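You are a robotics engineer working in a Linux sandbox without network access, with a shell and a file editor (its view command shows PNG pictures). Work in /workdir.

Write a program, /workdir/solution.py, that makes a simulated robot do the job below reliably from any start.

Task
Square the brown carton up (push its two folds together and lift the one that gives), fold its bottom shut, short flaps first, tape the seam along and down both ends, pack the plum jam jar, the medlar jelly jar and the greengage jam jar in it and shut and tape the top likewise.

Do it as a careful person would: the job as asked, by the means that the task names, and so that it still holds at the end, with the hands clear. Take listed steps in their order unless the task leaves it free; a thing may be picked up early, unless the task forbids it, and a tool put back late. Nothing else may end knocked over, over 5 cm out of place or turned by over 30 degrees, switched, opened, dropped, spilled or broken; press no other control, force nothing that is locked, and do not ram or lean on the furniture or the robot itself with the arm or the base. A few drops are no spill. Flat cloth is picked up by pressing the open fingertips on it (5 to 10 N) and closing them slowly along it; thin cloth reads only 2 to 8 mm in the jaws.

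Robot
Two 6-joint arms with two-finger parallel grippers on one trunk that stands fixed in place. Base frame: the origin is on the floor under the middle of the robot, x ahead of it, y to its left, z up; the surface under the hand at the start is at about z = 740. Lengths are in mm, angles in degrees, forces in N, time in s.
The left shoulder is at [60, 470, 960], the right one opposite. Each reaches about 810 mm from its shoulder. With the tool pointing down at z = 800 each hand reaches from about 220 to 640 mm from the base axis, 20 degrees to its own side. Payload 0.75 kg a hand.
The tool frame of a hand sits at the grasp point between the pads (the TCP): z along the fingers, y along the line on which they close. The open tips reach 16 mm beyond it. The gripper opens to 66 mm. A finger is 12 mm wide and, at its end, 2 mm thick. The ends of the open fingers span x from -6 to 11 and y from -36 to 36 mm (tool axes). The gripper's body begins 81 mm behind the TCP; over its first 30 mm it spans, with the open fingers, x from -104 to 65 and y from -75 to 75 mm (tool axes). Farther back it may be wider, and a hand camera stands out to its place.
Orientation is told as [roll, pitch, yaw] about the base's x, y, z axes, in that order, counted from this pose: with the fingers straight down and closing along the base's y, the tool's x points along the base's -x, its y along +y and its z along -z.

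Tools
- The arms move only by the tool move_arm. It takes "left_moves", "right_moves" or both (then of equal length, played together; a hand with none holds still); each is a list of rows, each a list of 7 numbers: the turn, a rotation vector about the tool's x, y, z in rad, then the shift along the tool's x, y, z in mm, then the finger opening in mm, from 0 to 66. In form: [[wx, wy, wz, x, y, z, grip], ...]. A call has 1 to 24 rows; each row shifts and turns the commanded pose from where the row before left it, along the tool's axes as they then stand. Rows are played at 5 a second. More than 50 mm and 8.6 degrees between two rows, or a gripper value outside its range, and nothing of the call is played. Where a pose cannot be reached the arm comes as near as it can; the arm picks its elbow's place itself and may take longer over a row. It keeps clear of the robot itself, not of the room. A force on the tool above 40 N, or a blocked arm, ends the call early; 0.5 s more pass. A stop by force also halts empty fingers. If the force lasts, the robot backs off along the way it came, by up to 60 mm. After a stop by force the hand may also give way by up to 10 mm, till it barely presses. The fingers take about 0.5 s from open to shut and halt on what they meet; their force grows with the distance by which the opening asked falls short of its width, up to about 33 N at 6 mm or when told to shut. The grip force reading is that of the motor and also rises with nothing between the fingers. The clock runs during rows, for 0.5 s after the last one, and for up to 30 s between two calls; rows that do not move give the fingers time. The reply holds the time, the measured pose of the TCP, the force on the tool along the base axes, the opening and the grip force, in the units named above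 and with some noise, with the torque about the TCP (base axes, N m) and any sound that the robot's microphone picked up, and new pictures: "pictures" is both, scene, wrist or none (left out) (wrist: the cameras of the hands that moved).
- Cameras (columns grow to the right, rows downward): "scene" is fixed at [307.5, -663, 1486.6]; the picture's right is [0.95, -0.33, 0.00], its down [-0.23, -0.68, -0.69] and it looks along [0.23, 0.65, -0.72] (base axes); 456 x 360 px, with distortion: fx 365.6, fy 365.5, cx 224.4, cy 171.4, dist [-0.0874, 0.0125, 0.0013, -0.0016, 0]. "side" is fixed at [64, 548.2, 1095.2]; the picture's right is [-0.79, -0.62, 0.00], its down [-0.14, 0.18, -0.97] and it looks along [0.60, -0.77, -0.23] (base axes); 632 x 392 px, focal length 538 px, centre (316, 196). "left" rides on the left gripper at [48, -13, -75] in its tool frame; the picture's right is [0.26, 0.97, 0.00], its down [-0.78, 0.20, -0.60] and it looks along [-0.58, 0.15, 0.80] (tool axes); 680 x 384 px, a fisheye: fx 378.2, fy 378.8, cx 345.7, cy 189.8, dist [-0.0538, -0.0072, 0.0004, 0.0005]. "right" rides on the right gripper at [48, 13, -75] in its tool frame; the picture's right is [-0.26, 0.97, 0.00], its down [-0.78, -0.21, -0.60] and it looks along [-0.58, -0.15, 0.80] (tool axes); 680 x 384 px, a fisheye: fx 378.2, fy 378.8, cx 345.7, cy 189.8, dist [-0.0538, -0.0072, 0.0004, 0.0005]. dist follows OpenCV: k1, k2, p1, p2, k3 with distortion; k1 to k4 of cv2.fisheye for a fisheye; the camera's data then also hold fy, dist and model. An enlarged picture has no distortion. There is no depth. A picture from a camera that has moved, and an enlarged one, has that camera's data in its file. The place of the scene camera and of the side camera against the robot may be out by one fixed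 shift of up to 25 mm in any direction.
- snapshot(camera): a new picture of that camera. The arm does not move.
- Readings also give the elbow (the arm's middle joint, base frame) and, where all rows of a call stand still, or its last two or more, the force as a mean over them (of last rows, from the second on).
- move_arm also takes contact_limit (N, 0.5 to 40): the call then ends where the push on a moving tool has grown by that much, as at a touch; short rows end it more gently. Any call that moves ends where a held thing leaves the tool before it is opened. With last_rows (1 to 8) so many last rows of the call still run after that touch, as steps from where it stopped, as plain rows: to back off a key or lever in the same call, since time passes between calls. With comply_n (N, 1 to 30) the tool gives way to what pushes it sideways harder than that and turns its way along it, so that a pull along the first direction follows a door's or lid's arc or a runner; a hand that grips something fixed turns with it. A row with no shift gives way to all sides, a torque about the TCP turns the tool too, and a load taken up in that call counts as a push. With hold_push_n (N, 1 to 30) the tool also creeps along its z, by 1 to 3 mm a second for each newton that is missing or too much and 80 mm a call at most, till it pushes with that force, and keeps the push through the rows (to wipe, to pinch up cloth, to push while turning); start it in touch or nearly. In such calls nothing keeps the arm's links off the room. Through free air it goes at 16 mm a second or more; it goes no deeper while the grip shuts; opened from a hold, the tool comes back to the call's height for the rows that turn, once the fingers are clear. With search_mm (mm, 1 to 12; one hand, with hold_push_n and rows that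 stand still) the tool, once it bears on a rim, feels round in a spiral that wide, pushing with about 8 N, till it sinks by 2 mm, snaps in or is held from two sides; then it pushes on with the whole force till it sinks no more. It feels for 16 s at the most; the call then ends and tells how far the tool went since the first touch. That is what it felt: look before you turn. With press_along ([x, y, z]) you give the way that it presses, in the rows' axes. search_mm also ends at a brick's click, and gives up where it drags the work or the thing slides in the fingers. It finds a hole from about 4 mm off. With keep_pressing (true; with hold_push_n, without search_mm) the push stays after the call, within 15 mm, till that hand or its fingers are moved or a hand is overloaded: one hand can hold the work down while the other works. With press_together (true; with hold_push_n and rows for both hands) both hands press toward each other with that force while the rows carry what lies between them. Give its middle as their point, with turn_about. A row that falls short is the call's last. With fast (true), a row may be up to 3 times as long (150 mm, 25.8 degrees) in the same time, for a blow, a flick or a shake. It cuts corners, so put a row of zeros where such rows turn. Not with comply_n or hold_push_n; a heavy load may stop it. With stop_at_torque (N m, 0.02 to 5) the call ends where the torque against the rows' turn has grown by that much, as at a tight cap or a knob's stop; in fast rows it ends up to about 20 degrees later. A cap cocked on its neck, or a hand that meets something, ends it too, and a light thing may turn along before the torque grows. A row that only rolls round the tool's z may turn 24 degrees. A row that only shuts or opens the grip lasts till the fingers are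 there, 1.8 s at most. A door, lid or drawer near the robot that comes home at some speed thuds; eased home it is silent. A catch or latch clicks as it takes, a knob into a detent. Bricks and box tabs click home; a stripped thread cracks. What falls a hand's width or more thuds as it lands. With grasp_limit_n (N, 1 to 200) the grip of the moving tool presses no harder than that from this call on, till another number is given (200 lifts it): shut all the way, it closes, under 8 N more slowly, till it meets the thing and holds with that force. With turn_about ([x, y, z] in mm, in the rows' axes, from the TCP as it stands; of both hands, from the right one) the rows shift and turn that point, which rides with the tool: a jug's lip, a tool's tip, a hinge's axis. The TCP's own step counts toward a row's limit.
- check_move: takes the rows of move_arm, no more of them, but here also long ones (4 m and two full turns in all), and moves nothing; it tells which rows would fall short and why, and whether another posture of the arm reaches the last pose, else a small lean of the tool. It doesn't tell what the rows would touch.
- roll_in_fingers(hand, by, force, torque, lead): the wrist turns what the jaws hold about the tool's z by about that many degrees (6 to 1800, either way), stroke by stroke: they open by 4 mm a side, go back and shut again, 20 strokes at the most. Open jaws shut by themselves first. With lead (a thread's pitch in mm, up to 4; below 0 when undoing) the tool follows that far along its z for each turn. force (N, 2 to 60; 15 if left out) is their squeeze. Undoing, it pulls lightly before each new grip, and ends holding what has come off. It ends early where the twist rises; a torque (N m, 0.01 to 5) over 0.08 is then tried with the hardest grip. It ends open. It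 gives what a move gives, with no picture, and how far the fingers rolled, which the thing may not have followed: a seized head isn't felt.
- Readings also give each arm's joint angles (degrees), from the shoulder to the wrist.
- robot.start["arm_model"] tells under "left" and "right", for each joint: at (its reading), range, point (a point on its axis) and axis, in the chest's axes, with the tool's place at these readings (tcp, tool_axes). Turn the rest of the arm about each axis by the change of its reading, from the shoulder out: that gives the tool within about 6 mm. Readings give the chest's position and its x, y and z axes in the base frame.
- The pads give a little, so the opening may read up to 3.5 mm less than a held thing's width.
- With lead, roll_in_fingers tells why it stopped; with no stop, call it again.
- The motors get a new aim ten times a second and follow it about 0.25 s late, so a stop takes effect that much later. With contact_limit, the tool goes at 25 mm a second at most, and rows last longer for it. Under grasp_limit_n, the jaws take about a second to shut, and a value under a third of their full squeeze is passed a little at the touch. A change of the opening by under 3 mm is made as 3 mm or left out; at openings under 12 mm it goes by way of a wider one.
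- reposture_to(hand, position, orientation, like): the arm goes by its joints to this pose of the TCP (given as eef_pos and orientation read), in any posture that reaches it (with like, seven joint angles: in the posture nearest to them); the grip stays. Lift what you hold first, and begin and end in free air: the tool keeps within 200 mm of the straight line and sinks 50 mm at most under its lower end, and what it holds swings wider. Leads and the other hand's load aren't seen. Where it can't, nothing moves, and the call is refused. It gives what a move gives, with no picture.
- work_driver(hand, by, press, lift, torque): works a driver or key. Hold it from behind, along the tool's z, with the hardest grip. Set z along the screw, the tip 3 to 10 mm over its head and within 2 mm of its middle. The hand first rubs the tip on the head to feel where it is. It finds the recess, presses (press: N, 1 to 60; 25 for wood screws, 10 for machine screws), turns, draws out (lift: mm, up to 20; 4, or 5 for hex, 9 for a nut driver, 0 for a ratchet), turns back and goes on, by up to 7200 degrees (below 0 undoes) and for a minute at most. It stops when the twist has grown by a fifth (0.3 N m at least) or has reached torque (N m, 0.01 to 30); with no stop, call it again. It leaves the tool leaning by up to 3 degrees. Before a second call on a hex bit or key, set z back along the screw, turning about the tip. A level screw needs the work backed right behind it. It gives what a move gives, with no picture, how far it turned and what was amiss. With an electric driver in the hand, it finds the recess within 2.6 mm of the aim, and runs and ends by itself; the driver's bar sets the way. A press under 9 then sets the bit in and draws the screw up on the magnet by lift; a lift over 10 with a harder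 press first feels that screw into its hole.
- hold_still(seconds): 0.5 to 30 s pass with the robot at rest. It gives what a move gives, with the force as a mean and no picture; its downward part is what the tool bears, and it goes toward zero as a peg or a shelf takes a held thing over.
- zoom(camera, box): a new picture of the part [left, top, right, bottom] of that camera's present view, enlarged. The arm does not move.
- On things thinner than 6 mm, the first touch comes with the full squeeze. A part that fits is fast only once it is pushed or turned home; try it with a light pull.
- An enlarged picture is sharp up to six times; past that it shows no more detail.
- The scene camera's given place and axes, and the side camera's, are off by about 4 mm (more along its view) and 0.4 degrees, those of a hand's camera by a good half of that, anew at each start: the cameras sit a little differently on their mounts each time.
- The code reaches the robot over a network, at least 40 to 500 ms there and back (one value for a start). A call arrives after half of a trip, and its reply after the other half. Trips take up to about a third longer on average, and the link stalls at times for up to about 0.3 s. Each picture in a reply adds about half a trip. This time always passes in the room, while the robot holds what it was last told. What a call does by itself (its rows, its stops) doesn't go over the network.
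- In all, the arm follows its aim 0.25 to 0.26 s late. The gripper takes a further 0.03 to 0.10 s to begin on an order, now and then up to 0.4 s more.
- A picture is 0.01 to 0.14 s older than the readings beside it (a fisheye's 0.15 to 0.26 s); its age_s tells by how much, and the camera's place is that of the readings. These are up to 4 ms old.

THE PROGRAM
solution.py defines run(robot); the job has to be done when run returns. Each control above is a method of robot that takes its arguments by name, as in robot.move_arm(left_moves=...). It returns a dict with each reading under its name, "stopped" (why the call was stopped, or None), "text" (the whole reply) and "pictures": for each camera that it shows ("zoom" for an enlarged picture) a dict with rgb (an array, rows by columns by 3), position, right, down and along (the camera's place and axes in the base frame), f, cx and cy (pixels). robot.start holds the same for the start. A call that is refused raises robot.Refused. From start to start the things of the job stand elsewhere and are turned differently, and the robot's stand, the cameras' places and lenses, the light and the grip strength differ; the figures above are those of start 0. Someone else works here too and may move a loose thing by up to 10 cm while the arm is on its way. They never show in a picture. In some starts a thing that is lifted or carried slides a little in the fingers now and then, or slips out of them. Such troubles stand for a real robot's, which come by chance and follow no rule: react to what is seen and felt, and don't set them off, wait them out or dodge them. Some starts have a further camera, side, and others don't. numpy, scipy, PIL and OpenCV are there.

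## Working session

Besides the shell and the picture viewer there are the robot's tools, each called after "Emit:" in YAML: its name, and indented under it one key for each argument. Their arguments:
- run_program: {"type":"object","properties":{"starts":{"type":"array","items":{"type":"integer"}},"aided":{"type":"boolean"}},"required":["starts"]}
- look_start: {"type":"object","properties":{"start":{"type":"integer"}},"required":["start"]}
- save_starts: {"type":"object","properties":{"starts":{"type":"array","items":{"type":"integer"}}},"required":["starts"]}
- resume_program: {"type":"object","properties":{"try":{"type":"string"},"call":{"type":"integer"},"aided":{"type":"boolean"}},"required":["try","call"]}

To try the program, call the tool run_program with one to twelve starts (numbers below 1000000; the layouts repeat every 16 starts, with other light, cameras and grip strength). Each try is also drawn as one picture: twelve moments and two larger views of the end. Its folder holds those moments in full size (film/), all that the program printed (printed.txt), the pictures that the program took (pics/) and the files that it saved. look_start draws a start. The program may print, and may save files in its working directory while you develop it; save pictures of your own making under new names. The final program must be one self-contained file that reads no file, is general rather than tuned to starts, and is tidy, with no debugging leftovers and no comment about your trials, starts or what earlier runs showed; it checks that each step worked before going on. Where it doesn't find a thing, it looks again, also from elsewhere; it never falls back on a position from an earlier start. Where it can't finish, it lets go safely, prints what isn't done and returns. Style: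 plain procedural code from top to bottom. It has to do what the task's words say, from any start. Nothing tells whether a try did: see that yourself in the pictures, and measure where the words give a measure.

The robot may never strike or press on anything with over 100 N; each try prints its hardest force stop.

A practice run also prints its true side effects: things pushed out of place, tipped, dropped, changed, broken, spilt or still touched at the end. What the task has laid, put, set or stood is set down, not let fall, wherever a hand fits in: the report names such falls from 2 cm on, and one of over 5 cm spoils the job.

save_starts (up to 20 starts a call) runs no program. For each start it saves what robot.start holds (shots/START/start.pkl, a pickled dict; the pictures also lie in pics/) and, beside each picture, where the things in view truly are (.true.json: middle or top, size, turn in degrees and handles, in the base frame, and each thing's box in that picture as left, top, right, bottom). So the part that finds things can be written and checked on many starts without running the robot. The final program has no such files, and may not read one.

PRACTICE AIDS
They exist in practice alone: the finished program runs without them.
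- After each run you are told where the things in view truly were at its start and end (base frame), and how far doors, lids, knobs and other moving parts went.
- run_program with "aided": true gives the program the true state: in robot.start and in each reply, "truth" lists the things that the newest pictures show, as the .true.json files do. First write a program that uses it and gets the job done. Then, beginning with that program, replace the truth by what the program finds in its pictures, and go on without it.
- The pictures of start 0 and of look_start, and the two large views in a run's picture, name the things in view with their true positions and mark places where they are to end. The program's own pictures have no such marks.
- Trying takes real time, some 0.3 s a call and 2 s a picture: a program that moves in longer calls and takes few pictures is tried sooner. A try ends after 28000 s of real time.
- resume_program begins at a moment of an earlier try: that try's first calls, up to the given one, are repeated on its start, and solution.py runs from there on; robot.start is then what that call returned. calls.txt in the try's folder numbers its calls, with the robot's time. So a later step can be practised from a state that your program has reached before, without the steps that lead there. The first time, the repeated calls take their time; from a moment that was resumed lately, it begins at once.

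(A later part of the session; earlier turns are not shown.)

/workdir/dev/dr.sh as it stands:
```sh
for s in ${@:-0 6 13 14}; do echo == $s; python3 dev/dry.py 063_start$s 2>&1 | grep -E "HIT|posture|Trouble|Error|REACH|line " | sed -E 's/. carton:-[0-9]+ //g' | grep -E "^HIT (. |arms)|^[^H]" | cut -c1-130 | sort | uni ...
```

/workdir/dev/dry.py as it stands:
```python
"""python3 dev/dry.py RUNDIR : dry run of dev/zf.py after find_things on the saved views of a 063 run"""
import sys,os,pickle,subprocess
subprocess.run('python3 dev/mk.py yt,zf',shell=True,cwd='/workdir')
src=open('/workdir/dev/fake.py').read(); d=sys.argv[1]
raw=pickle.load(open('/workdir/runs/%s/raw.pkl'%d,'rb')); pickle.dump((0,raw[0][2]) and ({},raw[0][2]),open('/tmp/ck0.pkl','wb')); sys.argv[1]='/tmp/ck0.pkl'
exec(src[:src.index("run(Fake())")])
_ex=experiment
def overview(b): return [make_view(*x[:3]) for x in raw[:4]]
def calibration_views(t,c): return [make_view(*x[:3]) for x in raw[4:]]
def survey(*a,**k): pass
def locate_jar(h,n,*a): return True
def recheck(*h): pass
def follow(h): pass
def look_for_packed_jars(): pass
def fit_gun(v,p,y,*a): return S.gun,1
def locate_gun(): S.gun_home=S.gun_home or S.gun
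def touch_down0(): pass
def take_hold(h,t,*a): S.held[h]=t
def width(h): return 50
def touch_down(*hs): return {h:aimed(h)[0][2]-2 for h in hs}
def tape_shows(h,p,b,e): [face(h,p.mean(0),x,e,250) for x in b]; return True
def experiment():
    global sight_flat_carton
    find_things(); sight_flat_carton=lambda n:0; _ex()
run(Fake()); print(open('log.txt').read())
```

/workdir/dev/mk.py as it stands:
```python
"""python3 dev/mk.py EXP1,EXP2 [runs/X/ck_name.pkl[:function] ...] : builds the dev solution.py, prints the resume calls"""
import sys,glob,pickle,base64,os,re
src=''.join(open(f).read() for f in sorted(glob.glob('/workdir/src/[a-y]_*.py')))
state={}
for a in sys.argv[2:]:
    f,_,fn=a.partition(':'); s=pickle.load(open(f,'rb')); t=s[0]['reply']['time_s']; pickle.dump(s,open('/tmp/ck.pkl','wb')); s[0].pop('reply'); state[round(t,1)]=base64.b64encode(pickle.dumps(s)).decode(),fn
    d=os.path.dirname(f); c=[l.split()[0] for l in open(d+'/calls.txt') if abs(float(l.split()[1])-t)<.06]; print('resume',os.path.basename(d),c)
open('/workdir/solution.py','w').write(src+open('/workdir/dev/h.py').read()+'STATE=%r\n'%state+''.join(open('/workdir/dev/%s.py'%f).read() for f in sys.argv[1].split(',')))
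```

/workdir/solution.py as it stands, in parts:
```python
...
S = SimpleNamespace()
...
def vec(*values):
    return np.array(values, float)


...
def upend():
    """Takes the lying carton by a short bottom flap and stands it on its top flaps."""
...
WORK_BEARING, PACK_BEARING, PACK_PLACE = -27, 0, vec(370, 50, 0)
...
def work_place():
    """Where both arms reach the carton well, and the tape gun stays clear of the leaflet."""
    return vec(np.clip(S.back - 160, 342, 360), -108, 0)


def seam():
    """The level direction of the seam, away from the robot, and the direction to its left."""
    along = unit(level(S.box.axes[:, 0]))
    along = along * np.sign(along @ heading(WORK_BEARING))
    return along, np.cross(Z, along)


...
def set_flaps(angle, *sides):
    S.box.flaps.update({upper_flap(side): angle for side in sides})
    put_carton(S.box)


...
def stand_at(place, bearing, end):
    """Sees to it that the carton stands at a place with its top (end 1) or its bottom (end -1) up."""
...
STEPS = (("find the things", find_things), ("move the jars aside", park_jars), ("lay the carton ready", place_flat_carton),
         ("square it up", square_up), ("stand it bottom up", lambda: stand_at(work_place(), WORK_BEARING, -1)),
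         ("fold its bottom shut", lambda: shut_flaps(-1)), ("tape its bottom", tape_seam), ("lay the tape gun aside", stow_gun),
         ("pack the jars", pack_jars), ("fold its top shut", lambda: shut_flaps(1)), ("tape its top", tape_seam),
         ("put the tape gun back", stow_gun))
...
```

```bash
cd /workdir && cp dev/zf.py /tmp/zf.bak && cat > dev/zf.py <<'E'
def experiment():
    for w,s in STEPS[1:]:
        if w=='stand it bottom up': upend(); S.box.middle+=vec(20,30,0)
        if w=='tape its bottom': return
        if w=='fold its bottom shut':
            stand_at(work_place(), WORK_BEARING, -1); set_flaps(5, seam()[1], -seam()[1])
        s()
E
bash dev/dr.sh 0 6; cp /tmp/zf.bak dev/zf.py; python3 dev/mk.py yt; python3 -c "import ast;ast.parse(open('solution.py').read())"
```

```text
== 0
== 6
```

Emit:
run_program:
  starts: [15,23,150,139,6,27,0,155]
  aided: true

```text
start 15: the program ran to its end; ended at 1327 s after 745 calls; force stops 0; side effects: none; picture: runs/078_start15/film.png
truly, at the start (base frame, mm): brown carton middle [305.0, -30.0, 742.0], turned -90.0 degrees; plum jam jar middle [423.0, 109.0, 772.0], turned -175.0 degrees; brown carton inside top [263.0, -30.0, 813.0], turned -90.0 degrees; medlar jelly jar middle [442.0, 321.0, 772.0], turned -161.0 degrees; greengage jam jar middle [529.0, 125.0, 772.0], turned -35.0 degrees; brown carton left wall middle [305.0, 0.0, 748.0], turned to 2.0 degrees (shut 90.0, open 0.0); brown carton left bottom flap middle [225.0, 0.0, 748.0], turned to 0.0 degrees (shut 90.0, open 0.0); brown carton front bottom flap middle [221.0, -30.0, 742.0], turned to 0.0 degrees (shut 90.0, open 0.0); brown carton back wall middle [305.0, -170.0, 751.0], turned to 178.0 degrees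 (shut 90.0, open 0.0); brown carton back bottom flap middle [221.0, -170.0, 751.0], turned to 0.0 degrees (shut 90.0, open 0.0); brown carton left top flap middle [385.0, 0.0, 748.0], turned to 0.0 degrees (shut 90.0, open 0.0); brown carton front top flap middle [389.0, -30.0, 742.0], turned to 0.0 degrees (shut 90.0, open 0.0); brown carton right wall middle [305.0, -200.0, 744.0], turned to 2.0 degrees (shut 90.0, open 0.0); brown carton back top flap middle [389.0, -170.0, 751.0], turned to 0.0 degrees (shut 90.0, open 0.0); brown carton right bottom flap middle [225.0, -200.0, 744.0], turned to -0.0 degrees (shut 90.0, open 0.0); brown carton right top flap middle [385.0, -200.0, 744.0], turned to -0.0 degrees (shut 90.0, open 0.0)
truly, at the end (base frame, mm): brown carton middle [322.0, -175.0, 859.0], turned -26.0 degrees; plum jam jar middle [498.0, 400.0, 772.0], turned -145.0 degrees; brown carton inside top [353.0, -111.0, 901.0], turned -26.0 degrees; medlar jelly jar middle [588.0, 401.0, 772.0], turned -146.0 degrees; greengage jam jar middle [539.0, 317.0, 772.0], turned -20.0 degrees; brown carton front bottom flap middle [338.0, -143.0, 907.0], turned to 90.2 degrees (shut 90.0, open 0.0); brown carton right bottom flap middle [415.0, -140.0, 903.0], turned to 90.0 degrees (shut 90.0, open 0.0)
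truly, parts that move: brown carton left wall turns from 90 (shut) to 0 (open) degrees: 2 at the start, 2 to 135 on the way, 88.7 at the end; brown carton left bottom flap turns from 90 (shut) to 0 (open) degrees: 0 at the start, -4.1 to 104.7 on the way, 90 at the end; brown carton front bottom flap turns from 90 (shut) to 0 (open) degrees: 0 at the start, -0.7 to 90.4 on the way, 90.2 at the end; brown carton back wall turns from 90 (shut) to 0 (open) degrees: 178 at the start, 45 to 178 on the way, 91.3 at the end; brown carton back bottom flap turns from 90 (shut) to 0 (open) degrees: 0 at the start, -1 to 90.5 on the way, 90.3 at the end; brown carton left top flap turns from 90 (shut) to 0 (open) degrees: 0 at the start, 0 to 0 on the way, -0 at the end; brown carton front top flap turns from 90 (shut) to 0 (open) degrees: 0 at the start, -3.5 to 9.4 on the way, -0.1 at the end; brown carton right wall turns from 90 (shut) to 0 (open) degrees: 2 at the start, 2 to 135 on the way, 88.7 at the end
Trouble: the tape gun is not to be seen.
Trouble: the tape gun is not to be seen.
Trouble: the tape gun is not to be seen.
Trouble: the tape gun is not to be seen.
Trouble: the tape gun is not to be seen.
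Trouble: the tape gun is not to be seen.
Trouble: the tape gun is not to be seen.
Trouble: the tape gun is not to be seen.
Not done: lay the tape gun aside, pack the jars, fold its top shut, tape its top, put the tape gun back.

start 23: the program ran to its end; ended at 1966 s after 995 calls; force stops 0; side effects: none; picture: runs/078_start23/film.png
truly, at the start (base frame, mm): plum jam jar middle [353.0, 208.0, 772.0], turned -123.0 degrees; brown carton inside top [455.0, -174.0, 813.0], turned -118.0 degrees; medlar jelly jar middle [597.0, -11.0, 772.0], turned 117.0 degrees; greengage jam jar middle [318.0, 62.0, 772.0], turned 75.0 degrees; brown carton back bottom flap middle [352.0, -278.0, 751.0], turned to 0.0 degrees (shut 90.0, open 0.0); brown carton front bottom flap middle [418.0, -155.0, 742.0], turned to 0.0 degrees (shut 90.0, open 0.0); brown carton left bottom flap middle [436.0, -130.0, 748.0], turned to 0.0 degrees (shut 90.0, open 0.0); brown carton right bottom flap middle [342.0, -307.0, 744.0], turned to -0.0 degrees (shut 90.0, open 0.0); brown carton back wall middle [426.0, -318.0, 751.0], turned to 178.0 degrees (shut 90.0, open 0.0); brown carton left wall middle [506.0, -168.0, 748.0], turned to 2.0 degrees (shut 90.0, open 0.0); brown carton back top flap middle [500.0, -357.0, 751.0], turned to 0.0 degrees (shut 90.0, open 0.0); brown carton left top flap middle [577.0, -205.0, 748.0], turned to 0.0 degrees (shut 90.0, open 0.0); brown carton front top flap middle [566.0, -234.0, 742.0], turned to 0.0 degrees (shut 90.0, open 0.0)
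truly, at the end (base frame, mm): brown carton middle [333.0, -176.0, 790.0], turned 152.0 degrees
truly, parts that move: brown carton back bottom flap turns from 90 (shut) to 0 (open) degrees: 0 at the start, 0 to 90.4 on the way, 90 at the end; brown carton front bottom flap turns from 90 (shut) to 0 (open) degrees: 0 at the start, -0.2 to 90.3 on the way, 90 at the end; brown carton left bottom flap turns from 90 (shut) to 0 (open) degrees: 0 at the start, -4.7 to 103.4 on the way, 89.7 at the end; brown carton right bottom flap turns from 90 (shut) to 0 (open) degrees: -0 at the start, -0 to 103.6 on the way, 89.7 at the end; brown carton back wall turns from 90 (shut) to 0 (open) degrees: 178 at the start, 45 to 178 on the way, 91.8 at the end; brown carton left wall turns from 90 (shut) to 0 (open) degrees: 2 at the start, 2 to 135 on the way, 88.2 at the end; brown carton back top flap turns from 90 (shut) to 0 (open) degrees: 0 at the start, -3.6 to 90.6 on the way, 90.3 at the end; brown carton left top flap turns from 90 (shut) to 0 (open) degrees: 0 at the start, 0 to 107.7 on the way, 90 at the end
The carton is packed and taped.

start 150: the program ran to its end; ended at 2572 s after 1586 calls; force stops 0; side effects: none; picture: runs/078_start150/film.png
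truly, at the start (base frame, mm): brown carton middle [268.0, -156.0, 742.0], turned -92.0 degrees; plum jam jar middle [379.0, 238.0, 772.0], turned -120.0 degrees; brown carton inside top [226.0, -154.0, 813.0], turned -92.0 degrees; medlar jelly jar middle [323.0, 158.0, 772.0], turned -87.0 degrees; greengage jam jar middle [417.0, 37.0, 772.0], turned 110.0 degrees; brown carton left top flap middle [349.0, -129.0, 748.0], turned to 0.0 degrees (shut 90.0, open 0.0); brown carton left wall middle [270.0, -126.0, 748.0], turned to 2.0 degrees (shut 90.0, open 0.0); brown carton front top flap middle [352.0, -159.0, 742.0], turned to 0.0 degrees (shut 90.0, open 0.0); brown carton back top flap middle [347.0, -299.0, 751.0], turned to 0.0 degrees (shut 90.0, open 0.0); brown carton back wall middle [263.0, -295.0, 751.0], turned to 178.0 degrees (shut 90.0, open 0.0); brown carton left bottom flap middle [190.0, -122.0, 748.0], turned to 0.0 degrees (shut 90.0, open 0.0); brown carton front bottom flap middle [185.0, -152.0, 742.0], turned to 0.0 degrees (shut 90.0, open 0.0); brown carton back bottom flap middle [179.0, -292.0, 751.0], turned to 0.0 degrees (shut 90.0, open 0.0); leaflet middle [610.0, -202.0, 873.0], turned -86.0 degrees
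truly, at the end (base frame, mm): brown carton middle [328.0, -181.0, 790.0], turned 155.0 degrees
truly, parts that move: brown carton left top flap turns from 90 (shut) to 0 (open) degrees: 0 at the start, 0 to 103.1 on the way, 90 at the end; brown carton left wall turns from 90 (shut) to 0 (open) degrees: 2 at the start, 2 to 135 on the way, 87.4 at the end; brown carton front top flap turns from 90 (shut) to 0 (open) degrees: 0 at the start, -6 to 90.4 on the way, 90.2 at the end; brown carton back top flap turns from 90 (shut) to 0 (open) degrees: 0 at the start, -3.4 to 90.4 on the way, 90.3 at the end; brown carton back wall turns from 90 (shut) to 0 (open) degrees: 178 at the start, 45 to 178 on the way, 92.6 at the end; brown carton left bottom flap turns from 90 (shut) to 0 (open) degrees: 0 at the start, -4.3 to 103 on the way, 89.7 at the end; brown carton front bottom flap turns from 90 (shut) to 0 (open) degrees: 0 at the start, -1.5 to 90.4 on the way, 90 at the end; brown carton back bottom flap turns from 90 (shut) to 0 (open) degrees: 0 at the start, -1.6 to 90.3 on the way, 90 at the end
Trouble: the fingers have missed the jar.
Trouble: the tape does not cover the seam and both ends.
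Trouble: the tape does not cover the seam and both ends.
Trouble: the tape does not cover the seam and both ends.
Trouble: the tape does not cover the seam and both ends.
The carton is packed and taped.

start 139: the program ran to its end; ended at 985 s after 520 calls; force stops 0; side effects: none; picture: runs/078_start139/film.png
truly, at the start (base frame, mm): brown carton middle [463.0, -119.0, 742.0], turned -82.0 degrees; plum jam jar middle [545.0, 98.0, 772.0], turned -124.0 degrees; brown carton inside top [421.0, -125.0, 813.0], turned -82.0 degrees; medlar jelly jar middle [399.0, 36.0, 772.0], turned -115.0 degrees; greengage jam jar middle [354.0, 118.0, 772.0], turned 81.0 degrees; brown carton left bottom flap middle [380.0, -100.0, 748.0], turned to 0.0 degrees (shut 90.0, open 0.0); brown carton front bottom flap middle [380.0, -130.0, 742.0], turned to 0.0 degrees (shut 90.0, open 0.0); brown carton back bottom flap middle [398.0, -269.0, 751.0], turned to 0.0 degrees (shut 90.0, open 0.0); brown carton left wall middle [459.0, -89.0, 748.0], turned to 2.0 degrees (shut 90.0, open 0.0); brown carton right bottom flap middle [406.0, -298.0, 744.0], turned to -0.0 degrees (shut 90.0, open 0.0); brown carton back wall middle [482.0, -258.0, 751.0], turned to 178.0 degrees (shut 90.0, open 0.0); brown carton left top flap middle [539.0, -79.0, 748.0], turned to 0.0 degrees (shut 90.0, open 0.0); brown carton front top flap middle [546.0, -108.0, 742.0], turned to 0.0 degrees (shut 90.0, open 0.0); brown carton back top flap middle [565.0, -247.0, 751.0], turned to 0.0 degrees (shut 90.0, open 0.0)
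truly, at the end (base frame, mm): brown carton middle [325.0, -172.0, 859.0], turned -27.0 degrees; plum jam jar middle [558.0, 313.0, 772.0], turned -109.0 degrees; brown carton inside top [357.0, -108.0, 901.0], turned -27.0 degrees; medlar jelly jar middle [504.0, 400.0, 772.0], turned -70.0 degrees; greengage jam jar middle [594.0, 401.0, 772.0], turned 127.0 degrees; brown carton front bottom flap middle [325.0, -172.0, 943.0], turned to 0.0 degrees (shut 90.0, open 0.0); brown carton right bottom flap middle [451.0, -155.0, 939.0], turned to 0.0 degrees (shut 90.0, open 0.0)
truly, parts that move: brown carton left bottom flap turns from 90 (shut) to 0 (open) degrees: 0 at the start, -3.2 to 1.5 on the way, 1.5 at the end; brown carton front bottom flap turns from 90 (shut) to 0 (open) degrees: 0 at the start, 0 to 0 on the way, 0 at the end; brown carton back bottom flap turns from 90 (shut) to 0 (open) degrees: 0 at the start, 0 to 0.9 on the way, -0 at the end; brown carton left wall turns from 90 (shut) to 0 (open) degrees: 2 at the start, 2 to 135 on the way, 87.1 at the end; brown carton right bottom flap turns from 90 (shut) to 0 (open) degrees: -0 at the start, -0 to -0 on the way, 0 at the end; brown carton back wall turns from 90 (shut) to 0 (open) degrees: 178 at the start, 45 to 178 on the way, 92.9 at the end; brown carton left top flap turns from 90 (shut) to 0 (open) degrees: 0 at the start, 0 to 0 on the way, -0 at the end; brown carton front top flap turns from 90 (shut) to 0 (open) degrees: 0 at the start, 0 to 2.1 on the way, 1.2 at the end
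Trouble: the carton does not look as it should.
Trouble: the carton does not look as it should.
Trouble: the carton does not look as it should.
Trouble: the carton does not look as it should.
Trouble: the carton does not look as it should.
Trouble: the carton does not look as it should.
Trouble: the carton does not look as it should.
Trouble: the carton does not look as it should.
Not done: stand it bottom up, fold its bottom shut, tape its bottom, lay the tape gun aside, pack the jars, fold its top shut, tape its top, put the tape gun back.

start 6: the program ran to its end; ended at 1353 s after 840 calls; force stops 0; side effects: none; picture: runs/078_start6/film.png
truly, at the start (base frame, mm): brown carton middle [268.0, -156.0, 742.0], turned -92.0 degrees; plum jam jar middle [379.0, 238.0, 772.0], turned -120.0 degrees; brown carton inside top [226.0, -154.0, 813.0], turned -92.0 degrees; medlar jelly jar middle [323.0, 158.0, 772.0], turned -87.0 degrees; greengage jam jar middle [417.0, 37.0, 772.0], turned 110.0 degrees; brown carton left top flap middle [349.0, -129.0, 748.0], turned to 0.0 degrees (shut 90.0, open 0.0); brown carton left wall middle [270.0, -126.0, 748.0], turned to 2.0 degrees (shut 90.0, open 0.0); brown carton front top flap middle [352.0, -159.0, 742.0], turned to 0.0 degrees (shut 90.0, open 0.0); brown carton left bottom flap middle [190.0, -122.0, 748.0], turned to 0.0 degrees (shut 90.0, open 0.0); brown carton back top flap middle [347.0, -299.0, 751.0], turned to 0.0 degrees (shut 90.0, open 0.0); brown carton back wall middle [263.0, -295.0, 751.0], turned to 178.0 degrees (shut 90.0, open 0.0); brown carton front bottom flap middle [185.0, -152.0, 742.0], turned to 0.0 degrees (shut 90.0, open 0.0); brown carton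 right top flap middle [342.0, -329.0, 744.0], turned to -0.0 degrees (shut 90.0, open 0.0); brown carton right wall middle [262.0, -326.0, 744.0], turned to 2.0 degrees (shut 90.0, open 0.0); leaflet middle [610.0, -202.0, 873.0], turned -86.0 degrees; brown carton back bottom flap middle [179.0, -292.0, 751.0], turned to 0.0 degrees (shut 90.0, open 0.0)
truly, at the end (base frame, mm): brown carton middle [271.0, -232.0, 859.0], turned -29.0 degrees; plum jam jar middle [592.0, 408.0, 772.0], turned -90.0 degrees; brown carton inside top [306.0, -169.0, 901.0], turned -29.0 degrees; medlar jelly jar middle [500.0, 410.0, 772.0], turned -55.0 degrees; greengage jam jar middle [550.0, 323.0, 772.0], turned 140.0 degrees; brown carton front bottom flap middle [271.0, -232.0, 943.0], turned to -0.4 degrees (shut 90.0, open 0.0); brown carton right bottom flap middle [369.0, -205.0, 927.0], turned to 49.2 degrees (shut 90.0, open 0.0); brown carton right wall middle [393.0, -217.0, 859.0], turned to 91.7 degrees (shut 90.0, open 0.0); brown carton back bottom flap middle [338.0, -104.0, 943.0], turned to -0.9 degrees (shut 90.0, open 0.0); brown carton left bottom flap middle [242.0, -132.0, 923.0], turned to 56.8 degrees (shut 90.0, open 0.0)
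truly, parts that move: brown carton left top flap turns from 90 (shut) to 0 (open) degrees: 0 at the start, 0 to 0 on the way, -0 at the end; brown carton left wall turns from 90 (shut) to 0 (open) degrees: 2 at the start, 2 to 135 on the way, 91.7 at the end; brown carton front top flap turns from 90 (shut) to 0 (open) degrees: 0 at the start, -6.6 to 3.2 on the way, 1.4 at the end; brown carton left bottom flap turns from 90 (shut) to 0 (open) degrees: 0 at the start, -4.3 to 102 on the way, 56.8 at the end; brown carton back top flap turns from 90 (shut) to 0 (open) degrees: 0 at the start, -1.1 to 10.8 on the way, 0.5 at the end; brown carton back wall turns from 90 (shut) to 0 (open) degrees: 178 at the start, 45 to 178 on the way, 88.3 at the end; brown carton front bottom flap turns from 90 (shut) to 0 (open) degrees: 0 at the start, -0.4 to 0.4 on the way, -0.4 at the end; brown carton right top flap turns from 90 (shut) to 0 (open) degrees: -0 at the start, -0 to -0 on the way, 0 at the end
Trouble: the jar has slipped out of the fingers.
Trouble: a short flap jams.
Trouble: a short flap jams.
Trouble: a short flap jams.
Trouble: the right arm was stopped on its way.
Trouble: the right arm was stopped on its way.
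Trouble: the right arm was stopped on its way.
Trouble: the right arm was stopped on its way.
Trouble: the right arm was stopped on its way.
Not done: fold its bottom shut, tape its bottom, lay the tape gun aside, pack the jars, fold its top shut, tape its top, put the tape gun back.

start 27: the program ran to its end; ended at 1834 s after 934 calls; force stops 0; side effects: none; picture: runs/078_start27/film.png
truly, at the start (base frame, mm): brown carton middle [463.0, -119.0, 742.0], turned -82.0 degrees; plum jam jar middle [545.0, 98.0, 772.0], turned -124.0 degrees; brown carton inside top [421.0, -125.0, 813.0], turned -82.0 degrees; medlar jelly jar middle [399.0, 36.0, 772.0], turned -115.0 degrees; greengage jam jar middle [354.0, 118.0, 772.0], turned 81.0 degrees; brown carton back bottom flap middle [398.0, -269.0, 751.0], turned to 0.0 degrees (shut 90.0, open 0.0); brown carton back wall middle [482.0, -258.0, 751.0], turned to 178.0 degrees (shut 90.0, open 0.0); brown carton right bottom flap middle [406.0, -298.0, 744.0], turned to -0.0 degrees (shut 90.0, open 0.0); brown carton right wall middle [485.0, -288.0, 744.0], turned to 2.0 degrees (shut 90.0, open 0.0); brown carton front bottom flap middle [380.0, -130.0, 742.0], turned to 0.0 degrees (shut 90.0, open 0.0); brown carton left bottom flap middle [380.0, -100.0, 748.0], turned to 0.0 degrees (shut 90.0, open 0.0); brown carton back top flap middle [565.0, -247.0, 751.0], turned to 0.0 degrees (shut 90.0, open 0.0); brown carton left wall middle [459.0, -89.0, 748.0], turned to 2.0 degrees (shut 90.0, open 0.0); brown carton right top flap middle [565.0, -277.0, 744.0], turned to -0.0 degrees (shut 90.0, open 0.0); brown carton front top flap middle [546.0, -108.0, 742.0], turned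 to 0.0 degrees (shut 90.0, open 0.0); brown carton left top flap middle [539.0, -79.0, 748.0], turned to 0.0 degrees (shut 90.0, open 0.0)
truly, at the end (base frame, mm): brown carton middle [322.0, -177.0, 790.0], turned 151.0 degrees
truly, parts that move: brown carton back bottom flap turns from 90 (shut) to 0 (open) degrees: 0 at the start, -0.1 to 90.3 on the way, 90 at the end; brown carton back wall turns from 90 (shut) to 0 (open) degrees: 178 at the start, 45 to 178 on the way, 90.3 at the end; brown carton right bottom flap turns from 90 (shut) to 0 (open) degrees: -0 at the start, -0 to 104.7 on the way, 89.7 at the end; brown carton right wall turns from 90 (shut) to 0 (open) degrees: 2 at the start, 2 to 135 on the way, 89.7 at the end; brown carton front bottom flap turns from 90 (shut) to 0 (open) degrees: 0 at the start, 0 to 90.4 on the way, 90 at the end; brown carton left bottom flap turns from 90 (shut) to 0 (open) degrees: 0 at the start, -4.4 to 109.6 on the way, 89.7 at the end; brown carton back top flap turns from 90 (shut) to 0 (open) degrees: 0 at the start, -2.9 to 90.4 on the way, 90.3 at the end; brown carton left wall turns from 90 (shut) to 0 (open) degrees: 2 at the start, 2 to 135 on the way, 89.7 at the end
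The carton is packed and taped.

start 0: the program ran to its end; ended at 1500 s after 936 calls; force stops 0; side effects: none; picture: runs/078_start0/film.png
truly, at the start (base frame, mm): brown carton middle [497.0, -119.0, 742.0], turned -86.0 degrees; plum jam jar middle [435.0, 91.0, 772.0], turned 158.0 degrees; brown carton inside top [455.0, -122.0, 813.0], turned -86.0 degrees; medlar jelly jar middle [532.0, 63.0, 772.0], turned 121.0 degrees; greengage jam jar middle [642.0, 91.0, 772.0], turned 161.0 degrees; brown carton left bottom flap middle [415.0, -94.0, 748.0], turned to 0.0 degrees (shut 90.0, open 0.0); brown carton front bottom flap middle [413.0, -125.0, 742.0], turned to 0.0 degrees (shut 90.0, open 0.0); brown carton back bottom flap middle [423.0, -264.0, 751.0], turned to 0.0 degrees (shut 90.0, open 0.0); brown carton left wall middle [495.0, -89.0, 748.0], turned to 2.0 degrees (shut 90.0, open 0.0); brown carton right bottom flap middle [429.0, -294.0, 744.0], turned to -0.0 degrees (shut 90.0, open 0.0); brown carton back wall middle [507.0, -258.0, 751.0], turned to 178.0 degrees (shut 90.0, open 0.0); brown carton right wall middle [509.0, -288.0, 744.0], turned to 2.0 degrees (shut 90.0, open 0.0); brown carton left top flap middle [574.0, -83.0, 748.0], turned to 0.0 degrees (shut 90.0, open 0.0); brown carton front top flap middle [580.0, -112.0, 742.0], turned to 0.0 degrees (shut 90.0, open 0.0); brown carton back top flap middle [591.0, -252.0, 751.0], turned to 0.0 degrees (shut 90.0, open 0.0)
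truly, at the end (base frame, mm): brown carton middle [328.0, -179.0, 790.0], turned 152.0 degrees
truly, parts that move: brown carton left bottom flap turns from 90 (shut) to 0 (open) degrees: 0 at the start, -4.4 to 109.1 on the way, 89.7 at the end; brown carton front bottom flap turns from 90 (shut) to 0 (open) degrees: 0 at the start, 0 to 90.3 on the way, 90 at the end; brown carton back bottom flap turns from 90 (shut) to 0 (open) degrees: 0 at the start, 0 to 90.3 on the way, 90 at the end; brown carton left wall turns from 90 (shut) to 0 (open) degrees: 2 at the start, 2 to 135 on the way, 87.3 at the end; brown carton right bottom flap turns from 90 (shut) to 0 (open) degrees: -0 at the start, -0 to 103.8 on the way, 89.7 at the end; brown carton back wall turns from 90 (shut) to 0 (open) degrees: 178 at the start, 45 to 178 on the way, 92.7 at the end; brown carton right wall turns from 90 (shut) to 0 (open) degrees: 2 at the start, 2 to 135 on the way, 87.3 at the end; brown carton left top flap turns from 90 (shut) to 0 (open) degrees: 0 at the start, -0.1 to 104.2 on the way, 90 at the end
The carton is packed and taped.

start 155: the program ran to its end; ended at 2183 s after 1252 calls; force stops 0; side effects: none; picture: runs/078_start155/film.png
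truly, at the start (base frame, mm): plum jam jar middle [545.0, 98.0, 772.0], turned -124.0 degrees; brown carton inside top [421.0, -125.0, 813.0], turned -82.0 degrees; medlar jelly jar middle [399.0, 36.0, 772.0], turned -115.0 degrees; greengage jam jar middle [354.0, 118.0, 772.0], turned 81.0 degrees; brown carton left bottom flap middle [380.0, -100.0, 748.0], turned to 0.0 degrees (shut 90.0, open 0.0); brown carton front bottom flap middle [380.0, -130.0, 742.0], turned to 0.0 degrees (shut 90.0, open 0.0); brown carton left wall middle [459.0, -89.0, 748.0], turned to 2.0 degrees (shut 90.0, open 0.0); brown carton back bottom flap middle [398.0, -269.0, 751.0], turned to 0.0 degrees (shut 90.0, open 0.0); brown carton right bottom flap middle [406.0, -298.0, 744.0], turned to -0.0 degrees (shut 90.0, open 0.0); brown carton back wall middle [482.0, -258.0, 751.0], turned to 178.0 degrees (shut 90.0, open 0.0); brown carton left top flap middle [539.0, -79.0, 748.0], turned to 0.0 degrees (shut 90.0, open 0.0); brown carton front top flap middle [546.0, -108.0, 742.0], turned to 0.0 degrees (shut 90.0, open 0.0); brown carton right wall middle [485.0, -288.0, 744.0], turned to 2.0 degrees (shut 90.0, open 0.0); brown carton back top flap middle [565.0, -247.0, 751.0], turned to 0.0 degrees (shut 90.0, open 0.0); brown carton right top flap middle [565.0, -277.0, 744.0], turned to -0.0 degrees (shut 90.0, open 0.0)
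truly, at the end (base frame, mm): brown carton middle [335.0, -181.0, 790.0], turned 150.0 degrees
truly, parts that move: brown carton left bottom flap turns from 90 (shut) to 0 (open) degrees: 0 at the start, -3.7 to 104.2 on the way, 89.7 at the end; brown carton front bottom flap turns from 90 (shut) to 0 (open) degrees: 0 at the start, 0 to 90.4 on the way, 90 at the end; brown carton left wall turns from 90 (shut) to 0 (open) degrees: 2 at the start, 2 to 135 on the way, 87.2 at the end; brown carton back bottom flap turns from 90 (shut) to 0 (open) degrees: 0 at the start, -0.1 to 90.3 on the way, 90 at the end; brown carton right bottom flap turns from 90 (shut) to 0 (open) degrees: -0 at the start, -0 to 101.9 on the way, 89.7 at the end; brown carton back wall turns from 90 (shut) to 0 (open) degrees: 178 at the start, 45 to 178 on the way, 92.7 at the end; brown carton left top flap turns from 90 (shut) to 0 (open) degrees: 0 at the start, 0 to 103.9 on the way, 90 at the end; brown carton front top flap turns from 90 (shut) to 0 (open) degrees: 0 at the start, -11.2 to 90.4 on the way, 90.2 at the end
Trouble: the tape gun is not to be seen.
Trouble: the tape does not cover the seam and both ends.
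The carton is packed and taped.
```

```bash
cd /workdir && cp -r src /tmp/src_078 && sed -n '/CK 5/,$p' runs/078_start6/log.txt | cut -c1-220 | head -70
```

```text
CK 5 t 522.6
recheck fold_short_flaps 0.88 1.8
short held C (350 -107 859) yaw -28 up (0 -0 -57) sq 87 lb:100 rb:102 L (1 0 -0) (0 7 3) 0 R (-1 1 -2) (0 3 3) 0
TROUBLE <lambda> a short flap jams t 565.0
STOP (right hand out of reach, approached as far as the arm can: row 1 (row 1: the arm can't take that pose from this posture; short by 0.0 mm and 4.0 degrees))
survey 0.68 C (339 -127 858) yaw -34 up (-0 -0 -57) sq 89 lb:4 rb:6
survey 0.84 C (340 -128 857) yaw -34 up (-1 0 -57) sq 89 lb:54 rb:48
  is C (345 -121 859) yaw -33 up (-0 -0 -57) sq 90 lb:52 rb:47
recheck carry_box 0.72 2.5
carried C (345 -101 859) yaw -26 up (0 -0 -57) sq 89 ft:-3 lb:52 bt:4 rb:47 L (0 -0 2) (6 9 3) 66 R (1 1 3) (-11 -12 11) 66
survey 0.83 C (339 -109 857) yaw -26 up (-1 0 -57) sq 88 lb:53 rb:48
  is C (345 -102 859) yaw -26 up (-0 -0 -57) sq 89 lb:52 rb:47
spread C (334 -120 859) yaw -24 up (0 -0 -57) sq 89 lb:52 rb:47 L (-2 0 -1) (1 -1 2) 66 R (-1 0 -0) (3 4 0) 0
survey 0.79 C (328 -127 857) yaw -25 up (-1 -0 -57) sq 89 lb:53 rb:47
survey 0.75 C (328 -127 858) yaw -25 up (-1 -0 -57) sq 88 lb:54 rb:48
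survey 0.77 C (328 -127 858) yaw -25 up (-1 -0 -57) sq 88 lb:55 rb:48
  is C (334 -120 859) yaw -24 up (0 -0 -57) sq 89 lb:52 rb:47
spread C (338 -109 864) yaw -25 up (-2 -4 -57) sq 89 lb:52 rb:47 L (-2 2 -1) (1 -0 1) 66 R (-0 0 0) (-4 -7 -2) 0
survey 0.88 C (329 -124 856) yaw -26 up (-0 0 -57) sq 89 lb:53 rb:48
  is C (335 -117 859) yaw -25 up (0 -0 -57) sq 89 lb:52 rb:47
spread C (326 -137 867) yaw -25 up (3 6 -57) sq 89 lb:52 rb:47 L (-2 3 -2) (1 -1 0) 66 R (-0 1 0) (3 4 0) 0
survey 0.78 C (323 -138 857) yaw -27 up (-1 0 -57) sq 89 lb:53 rb:47
survey 0.79 C (323 -138 857) yaw -27 up (-1 -0 -57) sq 88 lb:54 rb:47
  is C (329 -131 859) yaw -26 up (0 -0 -57) sq 89 lb:52 rb:47
recheck fold_short_flaps 0.91 0.78
short held C (328 -130 859) yaw -26 up (-0 -0 -57) sq 88 lb:100 rb:102 L (2 1 -1) (2 -3 4) 0 R (0 1 -0) (-7 -2 2) 0
TROUBLE <lambda> a short flap jams t 810.5
STOP (right hand out of reach, approached as far as the arm can: row 1 (row 1: the arm can't take that pose from this posture; short by 0.0 mm and 4.0 degrees))
survey 0.75 C (315 -150 857) yaw -30 up (-1 0 -57) sq 91 lb:57 rb:49
survey 0.8 C (315 -151 858) yaw -30 up (-1 0 -57) sq 91 lb:58 rb:49
  is C (322 -144 859) yaw -29 up (0 0 -57) sq 92 lb:55 rb:48
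recheck carry_box 0.79 2.8
carried C (347 -102 859) yaw -26 up (-0 -0 -57) sq 92 ft:-5 lb:55 bt:7 rb:48 L (-0 0 1) (7 9 2) 66 R (2 1 3) (-9 -14 11) 64
survey 0.83 C (340 -110 856) yaw -27 up (-1 0 -57) sq 91 lb:56 rb:49
  is C (347 -102 859) yaw -26 up (-0 -0 -57) sq 92 lb:55 rb:48
spread C (349 -94 863) yaw -26 up (-1 -3 -57) sq 90 lb:55 rb:48 L (-1 1 -2) (2 0 1) 66 R (-1 1 0) (-5 -6 -3) 0
spread C (337 -122 859) yaw -26 up (-0 0 -57) sq 90 lb:55 rb:48 L (-1 1 -3) (1 -0 1) 66 R (-1 -0 -1) (1 2 1) 0
survey 0.81 C (330 -128 856) yaw -27 up (-1 0 -57) sq 90 lb:56 rb:49
  is C (337 -122 859) yaw -26 up (-0 0 -57) sq 90 lb:55 rb:48
spread C (342 -110 865) yaw -27 up (-2 -5 -57) sq 90 lb:55 rb:48 L (-2 2 -1) (1 -1 1) 66 R (0 0 1) (-4 -4 -1) 0
spread C (323 -146 859) yaw -25 up (-0 0 -57) sq 90 lb:55 rb:48 L (-2 2 -1) (0 1 2) 66 R (-0 0 2) (-3 -3 -2) 0
survey 0.79 C (316 -152 857) yaw -26 up (-1 -0 -57) sq 90 lb:57 rb:48
survey 0.82 C (316 -152 858) yaw -26 up (-1 -0 -57) sq 89 lb:58 rb:49
  is C (323 -146 859) yaw -25 up (-0 0 -57) sq 90 lb:55 rb:48
spread C (334 -117 859) yaw -28 up (0 0 -57) sq 89 lb:55 rb:48 L (-0 1 -3) (2 0 2) 66 R (1 0 1) (-4 -5 -2) 0
spread C (307 -167 865) yaw -26 up (2 4 -57) sq 89 lb:55 rb:48 L (-1 2 -3) (1 -1 1) 66 R (-1 -0 -1) (3 4 2) 0
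survey 0.8 C (305 -163 857) yaw -27 up (-1 -0 -57) sq 90 lb:56 rb:48
survey 0.78 C (304 -165 858) yaw -27 up (-1 -0 -57) sq 89 lb:57 rb:49
  is C (311 -158 859) yaw -26 up (-0 -0 -57) sq 89 lb:55 rb:48
recheck fold_short_flaps 0.9 1.8
short held C (309 -158 859) yaw -26 up (0 -0 -57) sq 88 lb:102 rb:102 L (-1 0 -2) (-0 2 4) 0 R (-1 1 -2) (-1 2 3) 0
TROUBLE <lambda> a short flap jams t 1085.6
STOP (right hand out of reach, approached as far as the arm can: row 1 (row 1: the arm can't take that pose from this posture; short by 0.0 mm and 3.0 degrees))
survey 0.83 C (297 -174 858) yaw -30 up (-1 0 -57) sq 91 lb:59 rb:50
  is C (304 -168 859) yaw -29 up (-0 0 -57) sq 92 lb:57 rb:49
STOP (right hand out of reach, approached as far as the arm can: row 15 (row 15: the arm would meet the robot's body; short by 5.0 mm and 1.0 degrees))
STOP (right hand out of reach, approached as far as the arm can: row 1 (row 1: the arm would meet the robot's body; short by 15.0 mm and 3.0 degrees))
TROUBLE <lambda> the right arm was stopped on its way t 1137.2
survey 0.84 C (298 -174 857) yaw -30 up (-1 1 -57) sq 91 lb:58 rb:51
  is C (304 -168 859) yaw -29 up (-0 0 -57) sq 92 lb:57 rb:49
STOP (right hand out of reach, approached as far as the arm can: row 14 (row 14: the arm would meet the robot's body; short by 6.0 mm and 2.0 degrees))
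STOP (right hand out of reach, approached as far as the arm can: row 10 (row 10: the arm would meet the robot's body; short by 12.0 mm and 6.0 degrees))
TROUBLE <lambda> the right arm was stopped on its way t 1186.3
STOP (right hand out of reach, approached as far as the arm can: row 5 (row 5: the arm would meet the robot's body; short by 6.0 mm and 0.0 degrees))
survey 0.82 C (297 -173 857) yaw -30 up (-1 1 -57) sq 91 lb:58 rb:50
  is C (304 -168 859) yaw -29 up (-0 0 -57) sq 92 lb:57 rb:49
STOP (right hand out of reach, approached as far as the arm can: row 14 (row 14: the arm would meet the robot's body; short by 5.0 mm and 2.0 degrees))
STOP (right hand out of reach, approached as far as the arm can: row 10 (row 10: the arm would meet the robot's body; short by 12.0 mm and 6.0 degrees))
TROUBLE <lambda> the right arm was stopped on its way t 1234.6
STOP (right hand out of reach, approached as far as the arm can: row 5 (row 5: the arm would meet the robot's body; short by 6.0 mm and 0.0 degrees))
```

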